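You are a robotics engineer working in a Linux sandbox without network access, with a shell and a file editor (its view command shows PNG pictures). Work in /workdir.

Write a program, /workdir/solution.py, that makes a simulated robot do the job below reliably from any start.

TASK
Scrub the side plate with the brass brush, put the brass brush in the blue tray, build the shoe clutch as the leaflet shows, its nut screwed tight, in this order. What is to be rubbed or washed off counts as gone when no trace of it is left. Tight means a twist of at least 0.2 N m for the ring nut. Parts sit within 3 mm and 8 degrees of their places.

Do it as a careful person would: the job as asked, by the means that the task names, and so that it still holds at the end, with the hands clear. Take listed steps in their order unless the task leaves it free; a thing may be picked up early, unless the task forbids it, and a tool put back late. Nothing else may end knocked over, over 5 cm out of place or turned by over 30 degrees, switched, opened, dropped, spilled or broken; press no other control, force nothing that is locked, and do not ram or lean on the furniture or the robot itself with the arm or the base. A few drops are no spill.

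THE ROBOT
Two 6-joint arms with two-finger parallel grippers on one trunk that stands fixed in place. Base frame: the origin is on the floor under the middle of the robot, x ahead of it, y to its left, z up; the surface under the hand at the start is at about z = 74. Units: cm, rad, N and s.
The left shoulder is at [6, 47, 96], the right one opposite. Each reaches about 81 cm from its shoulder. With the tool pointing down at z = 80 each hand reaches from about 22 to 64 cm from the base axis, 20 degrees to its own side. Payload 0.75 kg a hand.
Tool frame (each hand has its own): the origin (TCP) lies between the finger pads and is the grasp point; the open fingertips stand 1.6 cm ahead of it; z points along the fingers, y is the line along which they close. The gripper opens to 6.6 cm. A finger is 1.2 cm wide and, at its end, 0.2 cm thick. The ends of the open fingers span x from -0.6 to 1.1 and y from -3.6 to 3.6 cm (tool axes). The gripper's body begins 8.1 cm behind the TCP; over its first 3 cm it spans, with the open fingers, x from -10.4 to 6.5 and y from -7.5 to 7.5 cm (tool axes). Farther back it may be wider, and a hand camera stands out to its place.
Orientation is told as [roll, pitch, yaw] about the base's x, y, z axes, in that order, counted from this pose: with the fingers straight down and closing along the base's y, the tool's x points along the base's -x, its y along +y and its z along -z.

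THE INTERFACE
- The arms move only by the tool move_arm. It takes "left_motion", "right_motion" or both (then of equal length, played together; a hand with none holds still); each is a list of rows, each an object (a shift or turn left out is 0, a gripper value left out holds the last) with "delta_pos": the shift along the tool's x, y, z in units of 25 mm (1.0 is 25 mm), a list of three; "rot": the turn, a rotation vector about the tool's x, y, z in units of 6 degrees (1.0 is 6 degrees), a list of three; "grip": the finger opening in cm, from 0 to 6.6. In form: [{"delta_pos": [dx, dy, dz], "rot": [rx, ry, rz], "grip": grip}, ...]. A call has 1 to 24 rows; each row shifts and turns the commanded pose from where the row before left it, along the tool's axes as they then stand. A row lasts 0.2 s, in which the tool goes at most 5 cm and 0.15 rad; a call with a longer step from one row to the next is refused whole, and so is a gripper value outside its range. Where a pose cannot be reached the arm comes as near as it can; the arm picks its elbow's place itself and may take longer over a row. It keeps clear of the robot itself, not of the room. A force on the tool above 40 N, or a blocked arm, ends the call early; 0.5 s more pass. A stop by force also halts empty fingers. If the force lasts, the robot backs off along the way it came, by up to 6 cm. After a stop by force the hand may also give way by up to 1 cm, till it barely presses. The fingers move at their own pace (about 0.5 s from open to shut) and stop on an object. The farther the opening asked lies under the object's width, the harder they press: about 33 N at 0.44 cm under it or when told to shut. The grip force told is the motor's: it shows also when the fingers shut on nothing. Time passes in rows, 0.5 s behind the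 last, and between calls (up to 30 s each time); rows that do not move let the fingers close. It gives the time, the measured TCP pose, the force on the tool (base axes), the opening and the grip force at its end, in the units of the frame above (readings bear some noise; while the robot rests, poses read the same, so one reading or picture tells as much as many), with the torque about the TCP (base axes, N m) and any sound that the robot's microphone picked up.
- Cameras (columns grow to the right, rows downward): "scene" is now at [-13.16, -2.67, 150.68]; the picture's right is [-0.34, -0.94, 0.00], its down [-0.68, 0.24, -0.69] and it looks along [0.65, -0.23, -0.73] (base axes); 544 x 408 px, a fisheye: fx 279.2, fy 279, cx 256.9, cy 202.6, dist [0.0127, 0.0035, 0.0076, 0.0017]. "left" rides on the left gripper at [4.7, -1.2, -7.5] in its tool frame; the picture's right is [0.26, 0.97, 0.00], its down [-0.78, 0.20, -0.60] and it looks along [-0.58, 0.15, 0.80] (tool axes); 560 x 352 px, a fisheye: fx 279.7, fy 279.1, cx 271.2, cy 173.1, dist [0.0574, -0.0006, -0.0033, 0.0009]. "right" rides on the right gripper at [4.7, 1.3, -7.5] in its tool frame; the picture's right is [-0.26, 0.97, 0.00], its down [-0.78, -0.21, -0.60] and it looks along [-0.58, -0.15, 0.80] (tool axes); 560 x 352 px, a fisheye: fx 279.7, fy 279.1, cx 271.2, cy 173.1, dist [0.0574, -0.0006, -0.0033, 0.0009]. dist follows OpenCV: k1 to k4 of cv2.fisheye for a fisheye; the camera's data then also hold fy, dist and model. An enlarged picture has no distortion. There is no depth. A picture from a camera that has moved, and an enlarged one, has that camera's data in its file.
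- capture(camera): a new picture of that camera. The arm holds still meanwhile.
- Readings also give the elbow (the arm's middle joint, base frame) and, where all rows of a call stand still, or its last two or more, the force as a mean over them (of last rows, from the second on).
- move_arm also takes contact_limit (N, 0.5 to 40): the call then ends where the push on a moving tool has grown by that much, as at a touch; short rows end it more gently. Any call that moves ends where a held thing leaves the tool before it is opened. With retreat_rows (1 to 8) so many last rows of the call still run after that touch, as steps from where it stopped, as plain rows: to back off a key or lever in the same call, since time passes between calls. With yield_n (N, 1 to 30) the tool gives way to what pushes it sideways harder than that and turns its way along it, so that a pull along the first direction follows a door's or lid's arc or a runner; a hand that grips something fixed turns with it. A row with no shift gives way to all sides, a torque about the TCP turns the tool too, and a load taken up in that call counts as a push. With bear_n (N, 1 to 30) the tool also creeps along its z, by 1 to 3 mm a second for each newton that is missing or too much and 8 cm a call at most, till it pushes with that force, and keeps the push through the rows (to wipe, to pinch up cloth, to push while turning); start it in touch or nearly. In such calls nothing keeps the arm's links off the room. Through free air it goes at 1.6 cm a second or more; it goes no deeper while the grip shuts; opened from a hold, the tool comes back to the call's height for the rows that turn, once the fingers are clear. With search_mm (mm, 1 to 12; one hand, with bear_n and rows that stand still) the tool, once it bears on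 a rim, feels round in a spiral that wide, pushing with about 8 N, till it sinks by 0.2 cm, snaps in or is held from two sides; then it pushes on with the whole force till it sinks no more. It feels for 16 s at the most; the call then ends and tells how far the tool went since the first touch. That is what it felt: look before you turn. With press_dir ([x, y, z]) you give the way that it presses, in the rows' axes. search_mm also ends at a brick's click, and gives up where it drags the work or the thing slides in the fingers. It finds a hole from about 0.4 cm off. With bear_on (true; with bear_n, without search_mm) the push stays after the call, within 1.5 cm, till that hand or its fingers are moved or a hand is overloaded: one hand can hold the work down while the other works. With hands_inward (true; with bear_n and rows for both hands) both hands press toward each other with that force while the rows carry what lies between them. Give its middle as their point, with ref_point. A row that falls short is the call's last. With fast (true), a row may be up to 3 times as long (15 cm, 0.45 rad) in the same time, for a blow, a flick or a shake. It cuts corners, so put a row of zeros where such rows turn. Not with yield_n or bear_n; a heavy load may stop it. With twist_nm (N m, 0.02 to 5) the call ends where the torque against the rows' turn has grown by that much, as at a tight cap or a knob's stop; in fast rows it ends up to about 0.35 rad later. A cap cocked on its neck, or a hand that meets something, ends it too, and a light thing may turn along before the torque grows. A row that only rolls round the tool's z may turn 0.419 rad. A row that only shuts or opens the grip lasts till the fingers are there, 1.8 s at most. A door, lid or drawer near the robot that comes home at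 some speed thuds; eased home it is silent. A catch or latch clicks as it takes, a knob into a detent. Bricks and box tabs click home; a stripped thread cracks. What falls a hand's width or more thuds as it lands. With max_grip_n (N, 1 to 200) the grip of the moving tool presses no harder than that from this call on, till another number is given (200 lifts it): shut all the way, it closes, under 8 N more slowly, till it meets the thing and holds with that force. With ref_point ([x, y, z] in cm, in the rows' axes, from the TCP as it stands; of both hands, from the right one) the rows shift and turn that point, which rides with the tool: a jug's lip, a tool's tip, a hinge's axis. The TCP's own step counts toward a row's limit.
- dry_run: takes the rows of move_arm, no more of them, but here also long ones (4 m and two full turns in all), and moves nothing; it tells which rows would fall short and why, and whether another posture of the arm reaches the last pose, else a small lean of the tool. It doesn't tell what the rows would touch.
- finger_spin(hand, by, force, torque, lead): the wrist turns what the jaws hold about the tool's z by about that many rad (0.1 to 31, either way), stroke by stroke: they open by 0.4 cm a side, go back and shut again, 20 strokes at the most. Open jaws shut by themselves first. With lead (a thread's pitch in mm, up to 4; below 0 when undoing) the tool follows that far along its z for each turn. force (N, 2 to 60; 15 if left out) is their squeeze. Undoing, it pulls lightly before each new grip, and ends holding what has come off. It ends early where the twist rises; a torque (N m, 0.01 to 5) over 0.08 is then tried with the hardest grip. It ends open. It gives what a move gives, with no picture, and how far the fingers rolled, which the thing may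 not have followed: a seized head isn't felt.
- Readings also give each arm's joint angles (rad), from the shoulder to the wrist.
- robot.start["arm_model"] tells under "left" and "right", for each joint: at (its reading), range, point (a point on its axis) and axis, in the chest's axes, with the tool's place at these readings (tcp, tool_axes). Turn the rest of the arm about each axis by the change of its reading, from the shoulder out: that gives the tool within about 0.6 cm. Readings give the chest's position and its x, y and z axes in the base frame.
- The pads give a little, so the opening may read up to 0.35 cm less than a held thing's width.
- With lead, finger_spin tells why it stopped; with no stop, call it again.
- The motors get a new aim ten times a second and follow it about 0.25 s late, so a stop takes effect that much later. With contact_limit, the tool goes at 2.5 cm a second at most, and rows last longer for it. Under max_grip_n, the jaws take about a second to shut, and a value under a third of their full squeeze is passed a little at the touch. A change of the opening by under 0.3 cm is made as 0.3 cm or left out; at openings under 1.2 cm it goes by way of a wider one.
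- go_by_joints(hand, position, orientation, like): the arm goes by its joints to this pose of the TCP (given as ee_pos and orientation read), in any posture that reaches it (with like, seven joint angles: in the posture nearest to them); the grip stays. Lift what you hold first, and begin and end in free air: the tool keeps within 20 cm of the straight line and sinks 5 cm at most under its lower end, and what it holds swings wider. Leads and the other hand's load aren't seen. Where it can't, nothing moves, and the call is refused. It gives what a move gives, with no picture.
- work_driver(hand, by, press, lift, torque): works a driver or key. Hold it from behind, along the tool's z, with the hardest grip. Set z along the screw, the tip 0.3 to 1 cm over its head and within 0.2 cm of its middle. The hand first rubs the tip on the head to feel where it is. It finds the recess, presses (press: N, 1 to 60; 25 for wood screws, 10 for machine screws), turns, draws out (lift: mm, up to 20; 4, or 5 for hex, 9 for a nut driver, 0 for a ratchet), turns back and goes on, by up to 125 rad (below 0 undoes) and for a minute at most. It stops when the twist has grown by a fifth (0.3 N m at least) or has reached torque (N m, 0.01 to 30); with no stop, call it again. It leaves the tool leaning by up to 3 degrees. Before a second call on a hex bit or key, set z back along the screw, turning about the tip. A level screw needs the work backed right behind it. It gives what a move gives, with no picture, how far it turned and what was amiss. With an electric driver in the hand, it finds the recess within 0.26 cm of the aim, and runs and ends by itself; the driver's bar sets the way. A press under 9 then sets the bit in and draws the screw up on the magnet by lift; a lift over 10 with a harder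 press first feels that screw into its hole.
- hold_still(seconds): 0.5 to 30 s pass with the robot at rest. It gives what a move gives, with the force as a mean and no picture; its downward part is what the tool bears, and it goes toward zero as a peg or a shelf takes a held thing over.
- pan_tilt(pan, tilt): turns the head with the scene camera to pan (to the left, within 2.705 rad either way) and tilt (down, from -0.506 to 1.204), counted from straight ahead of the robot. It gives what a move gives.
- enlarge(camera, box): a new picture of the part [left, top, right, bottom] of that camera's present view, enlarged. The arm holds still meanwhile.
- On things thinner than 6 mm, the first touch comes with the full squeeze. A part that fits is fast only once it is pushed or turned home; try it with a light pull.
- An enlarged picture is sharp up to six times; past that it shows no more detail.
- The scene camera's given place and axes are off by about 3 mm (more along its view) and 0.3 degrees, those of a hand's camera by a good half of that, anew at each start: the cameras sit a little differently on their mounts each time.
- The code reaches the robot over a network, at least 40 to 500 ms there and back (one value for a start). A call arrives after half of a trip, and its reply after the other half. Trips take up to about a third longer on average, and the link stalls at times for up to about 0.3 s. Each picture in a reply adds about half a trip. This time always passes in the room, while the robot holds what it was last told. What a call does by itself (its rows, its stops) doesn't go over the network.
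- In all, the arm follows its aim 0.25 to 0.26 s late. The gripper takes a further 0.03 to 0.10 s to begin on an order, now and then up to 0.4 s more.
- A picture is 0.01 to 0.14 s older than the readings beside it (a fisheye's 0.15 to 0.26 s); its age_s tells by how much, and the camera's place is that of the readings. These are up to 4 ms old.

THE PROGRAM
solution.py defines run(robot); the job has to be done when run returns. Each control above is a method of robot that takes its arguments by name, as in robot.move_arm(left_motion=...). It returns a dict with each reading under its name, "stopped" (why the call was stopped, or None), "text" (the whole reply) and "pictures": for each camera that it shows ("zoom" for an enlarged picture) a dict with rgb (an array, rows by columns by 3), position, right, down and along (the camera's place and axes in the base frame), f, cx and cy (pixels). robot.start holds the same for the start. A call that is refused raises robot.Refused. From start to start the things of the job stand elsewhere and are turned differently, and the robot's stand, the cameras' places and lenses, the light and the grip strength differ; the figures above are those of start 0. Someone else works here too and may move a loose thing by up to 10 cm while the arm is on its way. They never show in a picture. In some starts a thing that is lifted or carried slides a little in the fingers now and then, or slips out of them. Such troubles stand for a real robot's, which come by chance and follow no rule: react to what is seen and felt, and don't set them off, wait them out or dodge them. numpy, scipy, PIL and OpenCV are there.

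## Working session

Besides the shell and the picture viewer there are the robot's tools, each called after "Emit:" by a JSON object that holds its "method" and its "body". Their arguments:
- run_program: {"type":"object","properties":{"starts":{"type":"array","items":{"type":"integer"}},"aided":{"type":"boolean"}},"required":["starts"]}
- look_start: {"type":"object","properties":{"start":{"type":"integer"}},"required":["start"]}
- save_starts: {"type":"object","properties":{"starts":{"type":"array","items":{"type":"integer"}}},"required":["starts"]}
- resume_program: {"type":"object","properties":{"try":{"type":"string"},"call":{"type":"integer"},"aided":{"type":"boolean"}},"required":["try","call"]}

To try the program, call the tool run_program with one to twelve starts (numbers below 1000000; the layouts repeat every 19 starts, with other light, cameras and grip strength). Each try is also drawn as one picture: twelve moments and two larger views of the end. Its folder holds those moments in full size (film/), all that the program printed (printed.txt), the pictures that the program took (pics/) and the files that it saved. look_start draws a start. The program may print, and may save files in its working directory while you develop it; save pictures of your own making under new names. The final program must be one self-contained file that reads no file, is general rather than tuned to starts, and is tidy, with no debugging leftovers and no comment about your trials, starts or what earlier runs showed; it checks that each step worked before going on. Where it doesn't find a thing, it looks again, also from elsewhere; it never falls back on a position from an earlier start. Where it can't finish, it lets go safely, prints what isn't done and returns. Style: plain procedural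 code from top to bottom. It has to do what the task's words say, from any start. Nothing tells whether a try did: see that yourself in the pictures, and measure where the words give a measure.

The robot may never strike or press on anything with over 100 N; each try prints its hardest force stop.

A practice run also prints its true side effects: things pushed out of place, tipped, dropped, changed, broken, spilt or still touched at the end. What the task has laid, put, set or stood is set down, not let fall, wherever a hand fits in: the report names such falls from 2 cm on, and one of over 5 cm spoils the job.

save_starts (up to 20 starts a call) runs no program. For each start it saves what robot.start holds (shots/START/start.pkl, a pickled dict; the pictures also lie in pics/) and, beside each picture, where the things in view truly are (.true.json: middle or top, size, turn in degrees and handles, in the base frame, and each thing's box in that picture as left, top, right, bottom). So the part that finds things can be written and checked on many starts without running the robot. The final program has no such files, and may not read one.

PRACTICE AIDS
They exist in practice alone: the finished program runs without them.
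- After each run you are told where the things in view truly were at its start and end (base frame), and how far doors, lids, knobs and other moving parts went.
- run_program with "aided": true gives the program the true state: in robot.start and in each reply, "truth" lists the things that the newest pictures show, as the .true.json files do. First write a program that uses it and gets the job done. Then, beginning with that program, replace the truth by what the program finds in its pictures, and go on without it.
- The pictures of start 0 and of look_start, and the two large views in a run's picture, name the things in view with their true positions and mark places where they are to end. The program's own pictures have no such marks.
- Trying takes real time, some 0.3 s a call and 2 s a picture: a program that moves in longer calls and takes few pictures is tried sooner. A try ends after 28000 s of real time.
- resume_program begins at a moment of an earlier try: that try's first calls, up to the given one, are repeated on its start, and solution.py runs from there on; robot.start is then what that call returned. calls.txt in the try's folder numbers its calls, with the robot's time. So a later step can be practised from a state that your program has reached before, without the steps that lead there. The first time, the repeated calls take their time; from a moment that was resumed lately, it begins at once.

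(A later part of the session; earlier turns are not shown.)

```bash
cd /workdir && cat src/c_vision.py src/d_arm.py
```

```text
# ---------------------------------------------------------------- fitting shapes to pictures

def camera_pose(picture):
    axes = np.c_[picture["right"], picture["down"], picture["along"]]
    return frame(picture["position"], Rotation.from_matrix(axes).as_matrix())


def seen_from(picture, pose):
    """The same picture with its camera put at another pose."""
    return dict(picture, position=pose[:3, 3], right=pose[:3, 0], down=pose[:3, 1], along=pose[:3, 2])


def project(picture, points):
    d = np.asarray(points, float) - picture["position"]
    x, y, z = d @ picture["right"], d @ picture["down"], d @ picture["along"]
    if picture.get("model") == "fisheye":
        r = np.maximum(np.hypot(x, y), 1e-9)
        t = np.arctan2(r, z)
        scale = t * np.polyval(np.r_[picture["dist"][::-1], 1], t * t) / r
    else:
        scale = 1 / np.maximum(z, 0.5)
    return np.stack([picture["cx"] + picture["f"] * x * scale,
                     picture["cy"] + picture.get("fy", picture["f"]) * y * scale], -1)


def on_plane(picture, pixels, z):
    """The points at height z that pixels of an enlarged picture show."""
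    across = (np.asarray(pixels) - [picture["cx"], picture["cy"]]) / picture["f"]
    rays = across @ np.array([picture["right"], picture["down"]]) + picture["along"]
    return picture["position"] + rays * (z - picture["position"][2]) / rays[..., 2:]


def sample(image, pixels):
    pixels = pixels.astype(np.float32)
    return cv2.remap(image, pixels[..., 0], pixels[..., 1], cv2.INTER_LINEAR, borderMode=cv2.BORDER_REPLICATE)


def smooth(picture, sigma=1.0):
    key = ("smooth", sigma)
    if key not in picture:
        picture[key] = cv2.GaussianBlur(16 * np.sqrt(picture["rgb"].astype(np.float32) + 4), (0, 0), sigma)
    return picture[key]


def tints(picture):
    """How much redder and how much bluer than green each pixel is."""
    if "tints" not in picture:
        logs = np.log(cv2.GaussianBlur(picture["rgb"].astype(np.float32), (0, 0), 0.7) + 6)
        picture["tints"] = logs[..., 0] - logs[..., 1], logs[..., 2] - logs[..., 1]
    return picture["tints"]


def painted(picture, clouds, margin=0):
    """The pixels within the outline of any of these clouds of points, or within a margin of it."""
    mask = np.zeros(picture["rgb"].shape[:2], np.uint8)
    for points in clouds:
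        cv2.fillConvexPoly(mask, cv2.convexHull(np.round(project(picture, points)).astype(np.int32)), 1)
    return cv2.dilate(mask, np.ones((2 * margin + 1,) * 2)) > 0


def orange_match(picture, pose):
    """How well the brush's outline agrees with what is orange there (0 to 1)."""
    red, blue = tints(picture)
    hulls = apply(pose, BRUSH["hulls"])
    near = painted(picture, hulls, 20) & ~picture.get("mask", np.False_)
    sheen = (picture["rgb"][..., 0] > 200) & (red > 0.1) & (blue < -0.3 * red) & (blue > -0.9 * red)
    inside, orange = painted(picture, hulls)[near], (sheen | (red > 0.42) & (blue < -0.2))[near]
    return (inside & orange).sum() / max((inside | orange).sum(), 1)


def edge_maps(picture, blur):
    """For eight directions, how clearly an edge runs near each pixel (0 to 1)."""
    key = ("edges", blur)
    if key not in picture:
        image = smooth(picture, 1.2)
        gx, gy = cv2.Sobel(image, -1, 1, 0) / 8, cv2.Sobel(image, -1, 0, 1) / 8
        xx, xy, yy = (gx * gx).sum(2), (gx * gy).sum(2), (gy * gy).sum(2)
        maps = []
        for a in np.arange(8, dtype=np.float32) * np.float32(np.pi / 8):
            c, s = np.cos(a), np.sin(a)
            across = np.maximum(c * c * xx + 2 * c * s * xy + s * s * yy, 0)
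            g = np.maximum(np.sqrt(across) - 1.5 * np.sqrt(np.maximum(xx + yy - across, 0)) - 0.4, 0)
            maps.append(cv2.GaussianBlur(g / (g + 2.5), (0, 0), blur))
        picture[key] = np.array(maps)
    return picture[key]


RAY_STEPS = np.r_[0.06, 0.11, 0.18, np.arange(0.28, 2, 0.15), np.arange(2.1, 11, 0.3)]


def in_sight(picture, points, things):
    """Which points the camera sees, past the things (shape, pose) and the picture's own mask."""
    pixels = project(picture, points)
    height, width = picture["rgb"].shape[:2]
    seen = (pixels > 3).all(1) & (pixels < [width - 4, height - 4]).all(1)
    if "mask" in picture:
        seen[seen] = ~picture["mask"][pixels[seen, 1].astype(int), pixels[seen, 0].astype(int)]
    for thing, pose in things:
        own, eye = apply(inverse(pose), points[seen]), apply(inverse(pose), picture["position"])
        rays = (eye - own) / norm(eye - own, axis=1)[:, None]
        path = (own[:, None] + RAY_STEPS[:, None] * rays[:, None]).astype(np.float32)
        seen[seen] = clearance(thing, path).min(1) > -0.015
    return seen


def visible_edges(picture, thing, pose, others=()):
    eye = apply(inverse(pose), picture["position"])
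    edges = [thing["edges"]]
    for x, y, _, radius, _, _, bottom, top in thing["rods"]:
        facing = np.degrees(np.arctan2(eye[1] - y, eye[0] - x))
        spread = np.degrees(np.arccos(min(1, radius / np.hypot(eye[0] - x, eye[1] - y))))
        for foot in (polar(radius, facing + side * spread) + [x, y, 0] for side in (-1, 1)):
            edges.append(line(foot + bottom * UP, foot + top * UP))
    edges = np.vstack(edges)
    return edges[in_sight(picture, apply(pose, edges[:, :3]), [(thing, pose), *others])]


def edge_pixels(picture, edges, pose):
    """Where edge points fall in the picture, and the directions across them."""
    pixels = project(picture, apply(pose, edges[:, :3]))
    along = project(picture, apply(pose, edges[:, :3] + 0.01 * edges[:, 3:])) - pixels
    return pixels, along[:, ::-1] * [-1, 1] / np.maximum(norm(along, axis=1), 1e-9)[:, None]


def best_shift(picture, thing, pose, edges, reach, stride):
    """Slide a pose across the view by up to reach pixels to where its edges match best."""
    maps = edge_maps(picture, max(1.0, 0.8 * stride))
    pixels, across = edge_pixels(picture, edges, pose)
    bins = np.round(np.arctan2(across[:, 1], across[:, 0]) * 8 / np.pi).astype(int) % 8
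    steps = np.arange(-(reach // stride), reach // stride + 1).astype(int) * stride
    u = np.clip(np.round(pixels[:, :1]).astype(int) + steps, 0, maps.shape[2] - 1)
    v = np.clip(np.round(pixels[:, 1:]).astype(int) + steps, 0, maps.shape[1] - 1)
    votes = maps[bins[:, None, None], v[:, :, None], u[:, None, :]].mean(0)
    row, column = np.unravel_index(votes.argmax(), votes.shape)
    depth = (apply(pose, thing["middle"]) - picture["position"]) @ picture["along"]
    shift = (steps[column] * picture["right"] + steps[row] * picture["down"]) * depth / picture["f"]
    return shifted(pose, shift), votes.max()


def nearest_edges(picture, pixels, across, reach):
    """For each point, how far across its edge the picture's edge lies, and how clear that is."""
    offsets = np.arange(-reach - 1, reach + 1.01, 0.5)
    path = pixels[:, None] + offsets[:, None] * across[:, None]
    along = across[:, None, ::-1] * [-1, 1]
    profile = sum(sample(smooth(picture), path + k * along) for k in (-2, 0, 2)) / 3
    slope = norm(profile[:, 2:] - profile[:, :-2], axis=2)
    before, here, after, offsets = slope[:, :-2], slope[:, 1:-1], slope[:, 2:], offsets[2:-2]
    merit = here / (here + 5) * ((here >= after) & (here > before)) * np.exp(-(offsets / reach) ** 2)
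    at = (np.arange(len(pixels)), merit.argmax(1))
    bend = np.minimum(before[at] - 2 * here[at] + after[at], -1e-6)
    offset = offsets[at[1]] + 0.25 * np.clip((before[at] - after[at]) / bend, -1, 1)
    return offset, here[at] ** 2 / (here[at] ** 2 + 9) * (merit[at] > 0)


def refine(picture, thing, pose, others=(), reaches=(8, 6, 4, 3, 2, 2), slack=(1.0, 0.1), edges=None):
    """Pull a pose onto the picture's edges; slack is how far (cm, rad) it is expected to be off.

    Gives the pose and the share of the visible edge points that lie on an edge of the picture.
    From close by, the brush keeps its roll, which a piece of it hardly shows."""
    prior, stiffness = pose, np.diag(np.repeat(1 / np.array(slack, float), 6 // len(slack)) ** 2)
    if thing is BRUSH and norm(pose[:3, 3] - picture["position"]) < 28:
        stiffness[3:, 3:] += 1e6 * np.outer(pose[:3, 0], pose[:3, 0])
    for step, reach in enumerate(reaches):
        if edges is None or step == len(reaches) // 2:
            edges = visible_edges(picture, thing, pose, others)
        if len(edges) < 20:
            return prior, 0.0
        pixels, across = edge_pixels(picture, edges, pose)
        offset, clear = nearest_edges(picture, pixels, across, reach)
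        points, middle = apply(pose, edges[:, :3]), apply(pose, thing["middle"])
        pull = np.stack([((project(picture, points + 0.001 * axis) - pixels) * across).sum(1) / 0.001
                         for axis in np.eye(3)], 1)
        jacobian = np.c_[pull, np.cross(points - middle, pull)]
        drift = np.r_[middle - apply(prior, thing["middle"]), turn_vector(pose @ inverse(prior))]
        change = np.zeros(6)
        for width in reach * np.array([0.7, 0.4, 0.3, 0.25, 0.25]):
            weight = 0.3 * clear / (1 + ((offset - jacobian @ change) / width) ** 2) ** 2
            change = np.linalg.solve(jacobian.T @ (weight[:, None] * jacobian) + stiffness,
                                     jacobian.T @ (weight * offset) - stiffness @ drift)
        pose = shifted(turned_about(pose, middle, change[3:]), change[:3])
    return pose, float(np.mean(clear * np.exp(-((offset - jacobian @ change) / 1.2) ** 2)))


def fit(picture, thing, guesses, reach, others=(), slack=(1.0, 0.1), keep=3):
    """The best fit of a shape near any of the guessed poses, up to reach cm across the view, and its quality."""
    def judged(pose, quality):
        return pose, 0.4 * quality + 0.6 * orange_match(picture, pose) ** 2 if thing is BRUSH else quality

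    scale = picture["f"] / norm(apply(guesses[0], thing["middle"]) - picture["position"])
    stride = int(np.clip(reach * scale / 12, 2, 5))
    rough = []
    for guess in guesses:
        edges = visible_edges(picture, dict(thing, edges=thing["edges"][::2]), guess, others)
        if len(edges) >= 20:
            rough.append(judged(*best_shift(picture, thing, guess, edges, reach * scale, stride)))
    rough.sort(key=lambda found: -found[1])
    fine = [judged(*refine(picture, thing, pose, others, (3 * stride, 2 * stride, 6, 4, 3, 2, 2), slack))
            for pose, _ in rough[:keep]]
    return max(fine, key=lambda found: found[1], default=(guesses[0], 0.0))


# ---------------------------------------------------------------- the arms
# An arm has three poses: the one sent, the one read, and the true one. Friction keeps each joint's
# reading within a band around what was sent; the hand camera tells how the true pose lies from it.

SHOULDERS = {"left": np.array([6.0, 47.0, 96.0]), "right": np.array([6.0, -47.0, 96.0])}
UPPER_ARM, FOREARM, WRIST_TO_TCP = 30.594, 30.0, 20.0
JOINT_LOW = np.array([-2.5, -1.0, 0.45, -2.3, 0.25, -3.02])
JOINT_HIGH = np.array([2.5, 1.41, 2.7, 2.3, 2.17, 3.02])
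FRICTION_BAND = np.array([5.5, 30, 16, 8, 12, 8]) / 1000
RUN_UP = np.array([8, 14, 10, 18, 14, 18]) / 1000
TRUNK_FRONT = 12.0  # the wrists stay ahead of this
LIFTING_REACH = 52.0  # farther out, a shoulder can hold the drum and lower it, but not raise it
OPEN = 6.6
arms = {}
world = {}  # name -> (shape, pose) of everything on the bench or in a hand
built = {}  # name -> (shape, pose in the holder's frame) of the parts that are fitted


def other(hand):
    return HANDS[hand == "left"]


def hand_with(name):
    return next((hand for hand in HANDS if arms[hand]["holds"] == name), None)


def joints_for(hand, poses):
    """The six joint angles for a pose or a stack of poses; the elbow is straight beyond reach."""
    wrist = poses[..., :3, 3] - WRIST_TO_TCP * poses[..., :3, 2] - SHOULDERS[hand]
    x, y, z = np.moveaxis(wrist, -1, 0)
    waist = np.arctan2(y, x)
    elbow = np.arccos(np.clip((x * x + y * y + z * z - UPPER_ARM ** 2 - FOREARM ** 2) / (2 * UPPER_ARM * FOREARM), -1, 1))
    shoulder = np.arctan2(np.hypot(x, y), z) - np.arctan2(FOREARM * np.sin(elbow), UPPER_ARM + FOREARM * np.cos(elbow))
    slope = shoulder + elbow
    along = np.stack([np.sin(slope) * np.cos(waist), np.sin(slope) * np.sin(waist), np.cos(slope)], -1)
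    side = np.stack([-np.sin(waist), np.cos(waist), 0 * waist], -1)
    m = np.stack([np.cross(side, along), side, along], -2) @ poses[..., :3, :3]
    return np.stack([waist, shoulder, elbow, np.arctan2(m[..., 1, 2], m[..., 0, 2]),
                     np.arccos(np.clip(m[..., 2, 2], -1, 1)), np.arctan2(m[..., 2, 1], -m[..., 2, 0])], -1)


def pose_for(hand, joints):
    waist, shoulder, elbow, roll, pitch, spin = joints
    upper = rot_z(waist) @ rot_y(shoulder)
    lower = upper @ rot_y(elbow)
    axes = lower @ rot_z(roll) @ rot_y(pitch) @ rot_z(spin)
    return frame(SHOULDERS[hand] + UPPER_ARM * upper[:, 2] + FOREARM * lower[:, 2] + WRIST_TO_TCP * axes[:, 2], axes)


def as_read(hand, poses):
    """What the arm reads when its tool truly is at these poses."""
    read = np.array(poses)
    read[..., :3, :3] = arms[hand]["twist"].T @ read[..., :3, :3]
    read[..., :3, 3] -= arms[hand]["offset"]
    return read


def as_true(hand, read):
    return frame(read[:3, 3] + arms[hand]["offset"], arms[hand]["twist"] @ read[:3, :3])


def tool_pose(hand):
    return as_true(hand, arms[hand]["read"])


def hand_as_thing(hand):
    return hand_shape(arms[hand]["width"]), tool_pose(hand)


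def carry_along(hand):
    name = arms[hand]["holds"]
    if name:
        world[name] = (world[name][0], tool_pose(hand) @ arms[hand]["in_hand"])


def correct_hand(hand, true_pose):
    read = arms[hand]["read"]
    twist = Rotation.from_matrix(true_pose[:3, :3] @ read[:3, :3].T).as_matrix()
    arms[hand].update(offset=true_pose[:3, 3] - read[:3, 3], twist=twist)
    carry_along(hand)


def joint_room(hand, poses, bend=0.0):
    """How far (rad) the tightest joint is from its limit at these true poses; below zero beyond it.

    bend is how much more than its least the elbow is to stay bent."""
    joints = joints_for(hand, as_read(hand, poses))
    room = np.minimum(joints - JOINT_LOW - [0, 0, bend, 0, 0, 0], JOINT_HIGH - joints) * [1, 2.5, 0.5, 1, 1, 1]
    return np.minimum(room.min(-1), (backed_off(poses, WRIST_TO_TCP)[..., 0, 3] - TRUNK_FRONT) / 16)


def strain(hand, tools):
    """How far the middle of the hand is beyond the reach at which the shoulder can raise the drum."""
    return norm((backed_off(tools, WRIST_TO_TCP / 2)[..., :3, 3] - SHOULDERS[hand])[..., :2], axis=-1) - LIFTING_REACH


def bears_drum(hand):
    return arms[hand]["holds"] == "drum" and world["drum"][1][2, 3] > BOARD_Z + 1


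def take_readings(reply):
    for hand, arm in arms.items():
        axes = Rotation.from_euler("xyz", reply[hand + "_orientation"]).as_matrix() @ TOOL_DOWN
        arm.update(read=frame(reply[hand + "_ee_pos"], axes), width=reply[hand + "_grip_width"], torque=reply[hand + "_torque"])
    return reply


def wake_arms(robot):
    for hand in HANDS:
        arms[hand] = dict(twist=np.eye(3), offset=np.zeros(3), holds=None, tried=[], stop="", calibration=0.5,
                          band=FRICTION_BAND, way=np.ones(6), lag=-FRICTION_BAND / 3)
    take_readings(robot.start)
    for hand, arm in arms.items():
        picture = robot.start["pictures"].get(hand) or robot.capture(camera=hand)["pictures"][hand]
        arm.update(sent=arm["read"], lens=picture, mount=inverse(arm["read"]) @ camera_pose(picture))
        calibrate_camera(hand, picture)


def calibrate_camera(hand, picture):
    """Place a hand's camera on its mount by the fingers that it shows."""
    arm = arms[hand]
    pose, quality = refine(picture, finger_shape(arm["width"]), arm["read"], (), (8, 6, 5, 4, 3, 2, 2), (0.3, 0.0003))
    if quality > arm["calibration"]:
        arm.update(mount=inverse(pose) @ camera_pose(picture), calibration=quality)


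def between(start, end, share):
    step = turn_vector(inverse(start) @ end)
    return frame(start[:3, 3] + share * (end[:3, 3] - start[:3, 3]), start[:3, :3] @ turn(share * step))


def rows_between(start, end, stride=4.5, swing=0.14):
    step = inverse(start) @ end
    return int(max(1, np.ceil(norm(step[:3, 3]) / stride), np.ceil(norm(turn_vector(step)) / swing)))


def send(robot, hand, waypoints, **options):
    """Play waypoints (pose, opening or None) as rows. Gives whether all of them were played."""
    arm, rows = arms[hand], []
    last, pace = arm["sent"], 0.35 if arm["holds"] == "drum" else 1.0
    for pose, opening in waypoints:
        count, start = rows_between(last, pose, 4.9 * pace, 0.148 * pace), last
        for k in range(1, count + 1):
            here = between(start, pose, k / count)
            step, last = inverse(last) @ here, here
            row = dict(delta_pos=(step[:3, 3] / 2.5).tolist(), rot=(turn_vector(step) / rad(6)).tolist())
            rows.append((row if opening is None else dict(row, grip=float(np.clip(opening, 0, OPEN))), here))
    for part in np.array_split(np.arange(len(rows)), -(-len(rows) // 24)):
        reply = take_readings(robot.move_arm(**{hand + "_motion": [rows[k][0] for k in part]}, **options))
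        carry_along(hand)
        arm["stop"] = reply["stopped"] or ("out of reach" if "out of reach" in reply["text"] else "")
        if arm["stop"]:
            arm["sent"] = arm["read"]
            return False
        arm["sent"] = rows[part[-1]][1]
    return True


def follow(robot, hand, path, opening=None, **options):
    """Lead the tool through true poses, sending each joint ahead by its friction. Gives whether it got there."""
    arm, waypoints = arms[hand], []
    last = joints_for(hand, arm["read"])
    lag = last - joints_for(hand, arm["sent"])
    for pose, joints in zip(path, joints_for(hand, as_read(hand, np.array(path)))):
        if bears_drum(hand) and strain(hand, pose) > 0:
            joints[1] = max(joints[1], last[1])
        moves = np.abs(joints - last) > 0.0004
        way = np.where(moves, np.sign(joints - last), arm["way"])
        arm.update(lag=arm["lag"] - (way != arm["way"]) * way * arm["band"], way=way)
        new_lag = np.where(moves, arm["lag"], lag)
        if not waypoints and np.abs(new_lag - lag).max() > 0.008:
            waypoints.append((pose_for(hand, last - new_lag), opening))
        lag, last = new_lag, np.where(moves, joints, last)
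        waypoints.append((pose_for(hand, last - lag), opening))
    return send(robot, hand, waypoints, **options)


def has_lost_load(hand):
    return bool(arms[hand]["holds"]) and arms[hand]["width"] < 0.6


def check_load(hand):
    if has_lost_load(hand):
        raise Failed(f"the {arms[hand]['holds']} has slipped out of the {hand} hand")


def move(robot, hand, path, opening=None):
    """Follow a path through free air, and learn the friction from where the joints come to rest."""
    arm = arms[hand]
    way, lag, start = arm["way"], arm["lag"], joints_for(hand, arm["read"])
    got_there = follow(robot, hand, path, opening)
    check_load(hand)
    if not got_there:
        raise Failed(f"the {hand} arm did not get through: {arm['stop']}")
    end = joints_for(hand, arm["read"])
    arm["lag"] = end - joints_for(hand, arm["sent"])
    turned_back = (way != arm["way"]) & (np.abs(end - start) > 0.001) & (np.abs(end - start).max() < 0.15)
    seen = np.clip(np.abs(arm["lag"] - lag), 0.6 * FRICTION_BAND, 1.5 * FRICTION_BAND)
    arm["band"] = np.where(turned_back, 0.6 * arm["band"] + 0.4 * seen, arm["band"])


def settle(robot, hand, tool, onward=-UP):
    """Come to a pose with each joint turning the way it will go on, so that friction and play repeat."""
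    here, further = joints_for(hand, as_read(hand, np.array([tool, shifted(tool, onward)])))
    way = np.where(np.abs(further - here) > 0.003, np.sign(further - here), arms[hand]["way"])
    start = as_true(hand, pose_for(hand, here - way * RUN_UP - 0.3 * (further - here)))
    move(robot, hand, straight(tool_pose(hand), start) + [between(start, tool, share) for share in (0, 0.5, 0.85, 1)])


def set_grip(robot, hand, opening):
    send(robot, hand, [(arms[hand]["sent"], opening)])


def straight(start, end, stride=1.5):
    """Poses along a straight line, slowing toward its end."""
    count = rows_between(start, end, stride, 0.08)
    return [between(start, end, 1 - (1 - k / count) ** 1.3) for k in range(1, count + 1)]


def by_joints(hand, start, end):
    """Poses along the even turning of all joints, easing out at the end."""
    first, last = joints_for(hand, as_read(hand, np.array([start, end])))
    shares = np.linspace(0, 1, 40)
    poses = [pose_for(hand, first + share * (last - first)) for share in shares]
    steps = [inverse(a) @ b for a, b in zip(poses, poses[1:])]
    rows = np.r_[0, np.cumsum([max(norm(s[:3, 3]) / 4.2, norm(turn_vector(s)) / 0.135, 1e-4) for s in steps])]
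    marks = np.linspace(0, rows[-1], int(rows[-1]) + 2)
    marks = np.r_[marks[1:-1], 0.25 * marks[-2] + 0.75 * marks[-1], marks[-1]]
    return [as_true(hand, pose_for(hand, first + share * (last - first))) for share in np.interp(marks, rows, shares)]


def zoom(robot, camera, lens, point, radius):
    """An enlarged picture of what lies within radius of a point; lens is the camera's whole view."""
    height, width = lens["rgb"].shape[:2]
    half = np.clip(radius * lens["f"] / norm(point - lens["position"]), 45, height / 2)
    u, v = np.clip(project(lens, point), half, [width - half, height - half])
    box = [int(u - half), int(v - half), int(u + half), int(v + half)]
    return seen_from(robot.enlarge(camera=camera, box=box)["pictures"]["zoom"], camera_pose(lens))


def tool_axes(heading, pitch, flipped=False):
    """Fingers down, then swung out along heading by pitch; the camera faces back unless flipped."""
    return rot_z(heading) @ rot_y(-pitch) @ TOOL_DOWN @ rot_z(np.pi * flipped)


def bearing(hand, point):
    return np.arctan2(point[1] - SHOULDERS[hand][1], point[0] - SHOULDERS[hand][0])


def park_pose(hand):
    point = np.array([28.0, 44.0 if hand == "left" else -44.0, 98.0])
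    return frame(point, tool_axes(bearing(hand, point), 0))
```

```bash
cd /workdir && cat src/g_hands.py src/h_scrub.py
```

```text
# ---------------------------------------------------------------- looking, taking and putting down

CLEAR_ENOUGH = {"shoe": 0.55, "nut": 0.5, "plate": 0.45, "drum": 0.45, "holder": 0.36, "brush": 0.42, "tray": 0.35}


def hand_picture(robot, hand, point, radius):
    arm, tool = arms[hand], tool_pose(hand)
    picture = zoom(robot, hand, seen_from(arm["lens"], tool @ arm["mount"]), point, radius)
    picture["mask"] = painted(picture, apply(tool, finger_points(arm["width"])), 4)
    return picture


def see_thing(picture, hand, name, reach):
    """Where a thing that lies within reach of its expected place appears in a hand's picture.

    From close by only a piece of the brush shows, too little to tell how it is turned."""
    (thing, pose), middle = world[name], middle_of(name)
    others = things_near(middle, thing["radius"], but=[name, "board", "surroundings"]) + [hand_as_thing(other(hand))]
    nearer = unit(picture["position"] - middle) * min(reach / 2, 1.2)
    slack, turns = (1.0, 0.1), [O, *(pose[:3, k] * rad(a) for k in range(thing is BRUSH, 3) for a in (6, -6))]
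    if thing is BRUSH and reach < 1:
        slack, turns = (1.0, 0.002), [O]
    best = fit(picture, thing, [shifted(pose, k * nearer) for k in ((-1, 0, 1) if reach > 1 else (0,))], reach, others, slack)
    if best[1] < 0.6 or thing is BRUSH:
        guesses = [shifted(turned_about(pose, middle, vector), k * nearer) for vector in turns for k in (-1, 0, 1)]
        again = fit(picture, thing, guesses, reach + 1.2, others, slack, 12 if thing is BRUSH else 6)
        best = max(best, again, key=lambda found: found[1] - 0.05 * abs(apply(found[0], thing["middle"]) - middle)[2])
    as_expected = norm(apply(best[0], thing["middle"]) - middle) < 0.8
    if best[1] < CLEAR_ENOUGH[thing["name"]] * (0.7 if as_expected and reach < 1 else 1):
        raise Failed(f"the {name} is not where it was seen")
    return best[0]


def see_load(picture, hand):
    """Find how the held thing lies in the hand; it may have slid, or swung about the pads."""
    check_load(hand)
    arm = arms[hand]
    thing, view = world[arm["holds"]][0], seen_from(picture, arm["mount"])
    slack = (0.3, 0.1, 0.3, 0.02, 0.25, 0.03) if thing is BRUSH else (0.4, 0.2, 0.4, 0.1, 0.25, 0.15)
    best = fit(view, thing, [arm["in_hand"]], 0.4, (), slack)
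    if best[1] < 0.6:
        guesses = [turned_about(arm["in_hand"], TIP, rad([0, swing, spin]))
                   for swing in range(-36, 37, 9) for spin in ((0,) if thing is BRUSH else (-10, 0, 10))]
        best = max(best, fit(view, thing, guesses, 1.0, (), slack, 5), key=lambda found: found[1] - 0.05 * (found is not best))
    if best[1] < 0.35:
        raise Failed(f"the {arm['holds']} is not clear to see in the {hand} hand")
    arm["in_hand"] = best[0]
    carry_along(hand)


def look_at_load(robot, hand):
    name = arms[hand]["holds"]
    point = (middle_of(name) + apply(tool_pose(hand), TIP)) / 2
    see_load(hand_picture(robot, hand, point, world[name][0]["radius"] + 1.5), hand)


def look_at(robot, hand, fixture, reach=0.4):
    """Find where the hand truly is by a thing that stands still, and how its load lies in it. Gives the picture."""
    load = arms[hand]["holds"]
    picture = hand_picture(robot, hand, (middle_of(fixture) + middle_of(load or fixture)) / 2, 9)
    if load:
        see_load(picture, hand)
    correct_hand(hand, pose_of(fixture) @ inverse(see_thing(picture, hand, fixture, reach)) @ tool_pose(hand))
    return seen_from(picture, tool_pose(hand) @ arms[hand]["mount"])


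def viewpoint(hand, tool):
    """A pose drawn back along the camera's line of sight till the hand and its load are well clear."""
    away, points = unit(0.35 * UP - (tool @ arms[hand]["mount"])[:3, 2]), hand_points(hand)
    things = things_near(tool[:3, 3], 25, but=[arms[hand]["holds"]])
    poses = [shifted(tool, distance * away) for distance in range(3, 13)]
    return next((pose for pose in poses if gap_to(things, apply(pose, points)).min() > 2), poses[-1])


def go(robot, hand, tool, opening=None):
    move(robot, hand, straight(tool_pose(hand), tool), opening)


def load_to(hand, pose):
    """The tool pose that brings the load to a pose, if the arm can get there."""
    tool = pose @ inverse(arms[hand]["in_hand"])
    if joint_room(hand, tool) < -0.1:
        raise Failed(f"the {arms[hand]['holds']} lies so in the hand that its place is out of reach")
    return tool


def close_on(robot, hand, name, grasp):
    """Bring the fingers around a thing by sight, and shut them on it."""
    arm, thing = arms[hand], world[name][0]

    def look(reach):
        point = (middle_of(name) + apply(pose_of(name) @ grasp["pose"], TIP)) / 2
        seen = see_thing(hand_picture(robot, hand, point, thing["radius"] + reach + 1), hand, name, reach)
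        if hand_with(name):
            correct_hand(hand, pose_of(name) @ inverse(seen) @ tool_pose(hand))
        else:
            too_high = apply(seen, thing["middle"])[2] - middle_of(name)[2]
            if abs(too_high - arm["offset"][2]) > 2.2:
                raise Failed(f"the {name} is not where it was seen")
            world[name] = (thing, raised_by(seen, -too_high))
            correct_hand(hand, raised_by(tool_pose(hand), -too_high))
        return pose_of(name) @ grasp["pose"]

    arm["tried"].append(pose_of(name) @ grasp["pose"])
    travel(robot, hand, backed_off(pose_of(name) @ grasp["pose"], STAND_OFF), opening_for(grasp["width"]))
    go(robot, hand, backed_off(look(2.5), 2.2))
    tool = look(0.7)
    for _ in range(3):
        follow(robot, hand, straight(tool_pose(hand), tool))
        tool = look(0.5)
        beside, above = norm((tool_pose(hand) - tool)[:2, 3]), (tool_pose(hand) - tool)[2, 3]
        if beside < 0.3 and -0.25 < above < 0.1:
            break
    if norm((tool_pose(hand) - tool)[:3, 3]) > 0.9:
        raise Failed(f"the fingers do not get around the {name}")
    in_hand, expected = inverse(tool_pose(hand)) @ pose_of(name), inverse(grasp["pose"])
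    if grasp["dip"]:
        follow(robot, hand, straight(tool_pose(hand), shifted(tool, -grasp["dip"] * pose_of(name)[:3, 2]), 0.3))
    set_grip(robot, hand, 0)
    if not -0.7 < arm["width"] - grasp["width"] < 0.4:
        raise Failed(f"the fingers shut to {arm['width']:.1f} cm on the {name}")
    arm.update(holds=name, taken_at=tool, in_hand=shifted(expected, (in_hand - expected)[:3, 3] * [1, 0, 1]))


def is_on_shaft(name):
    beside, above = norm((middle_of(name) - middle_of("holder"))[:2]), (pose_of(name) - pose_of("holder"))[2, 3]
    return beside < 1.0 and above < SHAFT_TOP + 0.3


def drag_nearer(robot, hand):
    """Slide the drum along what it stands on, past the other things, till the shoulder can raise it."""
    start, tool, points = pose_of("drum")[:3, 3], tool_pose(hand), hand_points(hand)
    things, ways = things_near(O, np.inf, but=["drum"]), []
    for spot in np.unique(free_spots("drum")[:, :3, 3], axis=0):
        end = shifted(turned_about(tool, start, (bearing(hand, spot) - bearing(hand, start)) * UP), (spot - start) * [1, 1, 0])
        if abs(spot[2] - start[2]) < 0.6 and joint_room(hand, end) > 0:
            path = straight(tool, end)
            gap = gap_to(things, placed(np.array(path), points) + 0.9 * UP).min()
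            ways.append((min(gap, 0.8) - 0.3 * max(strain(hand, end) + 2, 0) - 0.02 * norm(spot - start), path))
    if ways:
        follow(robot, hand, max(ways, key=lambda way: way[0])[1])


def lift_clear(robot, hand):
    """Lift the load straight up, and off the pins or the shaft if it is on them."""
    if arms[hand]["holds"] == "drum" and not bears_drum(hand) and strain(hand, tool_pose(hand)) > 0:
        drag_nearer(robot, hand)
    thing, pose = world[arms[hand]["holds"]]
    rise, tool = 4.0 if thing is DRUM else 2.5, tool_pose(hand)
    if norm((pose - pose_of("holder"))[:2, 3]) < 2.5:
        top = pose_of("holder")[2, 3] + (PIN_TOP if thing is SHOE else SHAFT_TOP)
        rise = max(1.0, top + rise / 2 - apply(pose, thing["skin"])[:, 2].min())
    move(robot, hand, [raised_by(tool, height) for height in (0.2, 0.5, *np.linspace(0.9, rise, int(rise / 0.8) + 1))])


def can_be_lifted(name):
    """The drum is too heavy to be drawn off the shaft again."""
    return not (name == "drum" and is_on_shaft(name))


def take(robot, hand, name, grasp):
    park(robot, other(hand))
    close_on(robot, hand, name, grasp)
    if can_be_lifted(name):
        lift_clear(robot, hand)
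        look_at_load(robot, hand)


def let_go(robot, hand, play=1.4):
    """Open the fingers by so much and draw them back."""
    arm = arms[hand]
    arm["holds"] = None
    set_grip(robot, hand, arm["width"] + play)
    away = [raised_by(backed_off(tool_pose(hand), back), 0.5) for back in (3.5, 2.0, 0.5)]
    follow(robot, hand, straight(tool_pose(hand), next((pose for pose in away if joint_room(hand, pose) > -0.1), away[-1])))


def put_down(robot, hand, pose):
    """Set the load down in a pose, aiming lower till the soft arm shows that it rests."""
    arm = arms[hand]
    travel(robot, hand, raised_by(pose, 2.5) @ inverse(arm["in_hand"]))
    with contextlib.suppress(Failed):
        look_at_load(robot, hand)
    go(robot, hand, raised_by(pose, 1.2) @ inverse(arm["in_hand"]))
    for depth in (0.5, 1.1):
        aim = raised_by(pose, -depth) @ inverse(arm["in_hand"])
        if not follow(robot, hand, straight(tool_pose(hand), aim, 0.5)) or (tool_pose(hand) - aim)[2, 3] > 0.25:
            break
    check_load(hand)
    world[arm["holds"]] = (world[arm["holds"]][0], pose)
    let_go(robot, hand)


def set_aside(robot, hand):
    """Put the load upright on a free spot, or else back where it was taken."""
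    arm, name = arms[hand], arms[hand]["holds"]
    spots, grasp = free_spots(name), grasp_table([[(inverse(arm["in_hand"]), arm["width"], 0.0)]])
    way = 0.01 * norm(spots[:, :3, 3] - (pose_of(name)[:3, 3] + apply(pose_of("board"), [-8, 0, 0])) / 2, axis=1)
    if bears_drum(hand) and strain(hand, tool_pose(hand)) > 0:
        shoulder = joints_for(hand, as_read(hand, raised_by(spots, 2.5) @ grasp["pose"][0]))[:, 1]
        way += 10 * np.maximum(joints_for(hand, arm["read"])[1] - shoulder, 0)
    best = np.argsort(way - reach_ease(hand, name, spots @ grasp["pose"][0], 3.0))[:60]
    merit, spot = max((grasp_ease(hand, name, spots[s], grasp)[0] - way[s], s) for s in best)
    back = brought_to_rest(world[name][0], arm["taken_at"] @ arm["in_hand"], -UP, things_near(O, np.inf, but=[name]))
    put_down(robot, hand, spots[spot] if merit > -0.5 else back)


def free_hand(robot, hand):
    """After a trouble, set down what a hand still holds, or else open it and draw it back."""
    for _ in range(3):
        if arms[hand]["holds"] and not has_lost_load(hand) and can_be_lifted(arms[hand]["holds"]):
            with contextlib.suppress(Failed):
                lift_clear(robot, hand)
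                return set_aside(robot, hand)
    if arms[hand]["holds"] or not is_parked(hand):
        let_go(robot, hand, 0.8)


def hand_over(robot, name, giver, give, pose, take_grasp):
    """Pass a thing from hand to hand in the air. Gives the hand that has it."""
    take(robot, giver, name, give)
    travel(robot, giver, load_to(giver, pose))
    look_at_load(robot, giver)
    close_on(robot, other(giver), name, take_grasp)
    let_go(robot, giver)
    park(robot, giver)
    look_at_load(robot, other(giver))
    return other(giver)


def aim_camera(robot, hand, point, pitch, distance):
    """Bring an empty hand to where its camera looks at a point from that far."""
    tool = frame(axes=tool_axes(bearing(hand, point), pitch))
    camera = tool @ arms[hand]["mount"]
    tool = shifted(tool, point - distance * camera[:3, 2] - camera[:3, 3])
    travel(robot, hand, raised(hand, tool, max(90, tool[2, 3] + 0.1)), OPEN)


def look_from_hand(robot, hand, point):
    """Look over the bench from above with a hand's camera, for what the head cannot see."""
    park(robot, other(hand))
    aim_camera(robot, hand, point, rad(5), 36)
    view = (lambda place, radius: hand_picture(robot, hand, place, radius)), []
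    overview = view[0](point, 40)
    with contextlib.suppress(Failed):
        correct_hand(hand, pose_of("holder") @ inverse(see_thing(overview, hand, "holder", 3.5)) @ tool_pose(hand))
        overview = seen_from(overview, tool_pose(hand) @ arms[hand]["mount"])
    return view, overview


def search_for(robot, name):
    """If the survey has missed a thing, look again: on the holder, where it was last, and from the hands."""
    if not missing([name]):
        return
    view = head_view(robot)
    find_on_holder(view, name)
    centres = [middle_of("holder") + UP] + ([apply(last_seen[name], LOOSE[name]["middle"])] if name in last_seen else [])
    for centre in centres:
        if missing([name]) and name != "brush":
            centre[2] = BOARD_Z + (5 if norm((centre - middle_of("holder"))[:2]) < 5 else 1)
            find_at(view, [name], [centre] + [centre + polar(3.5, a) for a in range(0, 360, 60)])
    for (x, y), hand in itertools.product(((9, 0), (9, 20), (-8, 12)), HANDS):
        if missing([name]):
            side = np.sign(SHOULDERS[hand][1])
            find_loose(*look_from_hand(robot, hand, apply(pose_of("board"), [x, side * y, 1])))
    if missing([name]):
        raise Failed(f"the {name} is nowhere to be seen")


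def fetch(robot, name, goals, grasps, rise, hands=HANDS):
    """Get a thing into a hand that can bring it to one of the goals. Gives that hand and goal."""
    for _ in range(4):
        merit, hand, grasp, pose, is_goal = plan_move(name, goals, grasps, rise, hands)
        if merit < -0.1 and world[name][0]["name"] in GRASPS_WHEN_FALLEN:
            other_merit, moves, goal = plan_hand_over(name, goals, grasps, rise, hands)
            if other_merit > max(merit, -0.3):
                hand = hand_over(robot, name, *moves)
                if goal is not None:
                    return hand, goal
                set_aside(robot, hand)
                continue
        if merit < -0.7:
            raise Failed(f"no hand can take the {name} where it is to go")
        take(robot, hand, name, grasp)
        if is_goal:
            arms[hand]["tried"].append(pose @ grasp["pose"])
            return hand, pose
        put_down(robot, hand, pose)
    raise Failed(f"the {name} was set down and taken again to no avail")


# ---------------------------------------------------------------- scrubbing

SECTORS = np.arange(30, 390, 60)
scrubbing = dict(owed=np.full(len(SECTORS), 2), radii=[4.0, 3.9, 3.5, 4.2, 3.7, 4.0, 3.4], rust_tint=None)
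done, doubts = set(), []


def brush_on_plate(azimuth, yaw, rise, side=0.0):
    """The bristles on the plate's ring at an azimuth; with the same yaw, the handle lies across the centre."""
    axes = rot_z(rad(yaw))
    point = pose_of("plate")[:3, 3] + polar(scrubbing["radii"][0], azimuth, 0.2 + rise) + polar(side, azimuth + 90)
    return frame(point - axes @ BRISTLES, axes)


def plate_face(robot):
    """Points of the plate's face as the head sees them, with their tint (red against blue) and brightness in %."""
    picture = zoom(robot, "scene", head["lens"], middle_of("plate"), 7)
    pose, quality = fit(picture, PLATE, spun(PLATE, pose_of("plate")), 1.5, (), (0.5, 0.5, 0.1, 0.02, 0.02, 0.1))
    if quality < CLEAR_ENOUGH["plate"] or lean_of(pose) > rad(5):
        raise Failed("the plate does not lie as it did")
    world["plate"] = (PLATE, pose)
    grid = np.array(list(itertools.product(np.arange(-4.6, 4.7, 0.1), np.arange(-4.6, 4.7, 0.1), [0.2])))
    from_holes = norm(grid[:, None, :2] - np.array(HOLES["plate"])[:, :2], axis=2).min(1)
    points = apply(pose, grid[(np.abs(norm(grid, axis=1) - 3.35) < 1.15) & (from_holes > 0.8)])
    logs = 100 * np.log(cv2.GaussianBlur(picture["rgb"].astype(np.float32), (0, 0), 2.5) + 1)
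    colours = sample(logs, project(picture, points)[None])[0]
    return points - pose[:3, 3], colours[:, 0] - colours[:, 2], colours.mean(1)


def rusty_sectors(robot):
    """Which sectors of the plate show rust: browner than bare steel, or darker than their surroundings."""
    points, tint, brightness = plate_face(robot)
    x, y = points[:, :2].T
    terms, keep = np.c_[np.ones(len(x)), x, y, x * x, x * y, y * y], np.ones(len(x), bool)
    for _ in range(4):
        shade = brightness - terms @ np.linalg.lstsq(terms[keep], brightness[keep], rcond=None)[0]
        keep = shade > -2
    rusty = (tint > min(scrubbing["rust_tint"] - 15, np.percentile(tint, 10) + 3)) | (shade < -4)
    off = np.abs(wrap(np.degrees(np.arctan2(y, x))[rusty] - SECTORS[:, None], 360))
    return (off < 36).sum(1) >= 15


def scrub_sector(robot, hand, azimuth, yaw):
    """Feel for the plate with the bristles and rub to and fro along its ring."""
    def tool(rise, side=0.0):
        return brush_on_plate(azimuth, yaw, rise, side) @ inverse(arms[hand]["in_hand"])

    move(robot, hand, by_joints(hand, tool_pose(hand), tool(1.2)))
    look_at(robot, hand, "plate", 0.8)
    for depth in (0.45, 0.85, 1.25):
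        follow(robot, hand, straight(tool_pose(hand), tool(-depth), 0.6))
        touch = (tool_pose(hand) - tool(0))[2, 3]
        if touch + depth > 0.3:
            break
    check_load(hand)
    rubbed = follow(robot, hand, [tool(touch - 0.4, side) for side in 2.4 * np.sin(np.pi / 3 * np.arange(1, 25))])
    check_load(hand)
    go(robot, hand, raised_by(tool_pose(hand), 1.5))
    return rubbed


def scrub_plate(robot):
    """Scrub sector by sector, round after round, till each has had a further pass after it looked clean."""
    for name in ("plate", "brush"):
        search_for(robot, name)
    if lean_of(pose_of("plate")) > rad(5):
        return put_down(robot, *fetch(robot, "plate", free_spots("plate"), FLAT_PLATE_GRASPS, 3.0))
    if scrubbing["rust_tint"] is None:
        scrubbing["rust_tint"] = np.median(plate_face(robot)[1])
    goals = [brush_on_plate(a, a, 0.5) for a in range(0, 360, 30)]
    hand, _ = fetch(robot, "brush", goals, SCRUBBING_GRASP, 3.0, [min(HANDS, key=lambda h: norm(SHOULDERS[h] - middle_of("plate")))])
    owed, radii = scrubbing["owed"], scrubbing["radii"]

    def tool(azimuth, yaw, rise):
        return brush_on_plate(azimuth, yaw, rise) @ inverse(arms[hand]["in_hand"])

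    neutral = min(range(0, 360, 3), key=lambda a: abs(joints_for(hand, as_read(hand, tool(a, a, 0)))[5]))
    angles = wrap(SECTORS - neutral, 360)
    while owed.any() and len(radii) > 1:
        for count, k in enumerate([k for k in np.argsort(angles) if owed[k]]):
            azimuth, yaw = neutral + angles[k], neutral + np.clip(angles[k], -158, 158)
            if not count:
                travel(robot, hand, tool(azimuth, yaw, 3.0))
                look_at(robot, hand, "plate", 2.5)
            owed[k] -= scrub_sector(robot, hand, azimuth, yaw)
        travel(robot, hand, shifted(tool(neutral, neutral, 5.0), [-4, 16 * np.sign(SHOULDERS[hand][1]), 0]))
        owed[rusty_sectors(robot)] = 2
        radii.pop(0)
    if owed.any():
        doubts.append("the side plate may still show a trace of rust")
    done.add("scrubbing")


def brush_is_in_tray():
    """Whether the brush was laid in the tray and has not been seen elsewhere since."""
    if "brush laid" not in done or "brush" not in world:
        return "brush laid" in done
    x, y, z = apply(inverse(pose_of("tray")) @ pose_of("brush"), [(-8.5, 0, 1.7), (8.5, 0, 1.7)]).T
    return not hand_with("brush") and np.abs(x).max() < 11 and np.abs(y).max() < 3.6 and z.max() < 4


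def stow_brush(robot):
    search_for(robot, "brush")
    goals = [pose_of("tray") @ frame((0, 0, 0.45), rot_z(rad(a)) @ rot_y(rad(-3))) for a in (0, 180)]
    hand = hand_with("brush")
    if hand:
        goal = max(goals, key=lambda goal: joint_room(hand, goal @ inverse(arms[hand]["in_hand"])))
    else:
        hand, goal = fetch(robot, "brush", goals, GRASPS["brush"], 4.0)
    travel(robot, hand, load_to(hand, raised_by(goal, 4)))
    look_at(robot, hand, "tray", 2.0)
    put_down(robot, hand, goal)
    done.add("brush laid")
```

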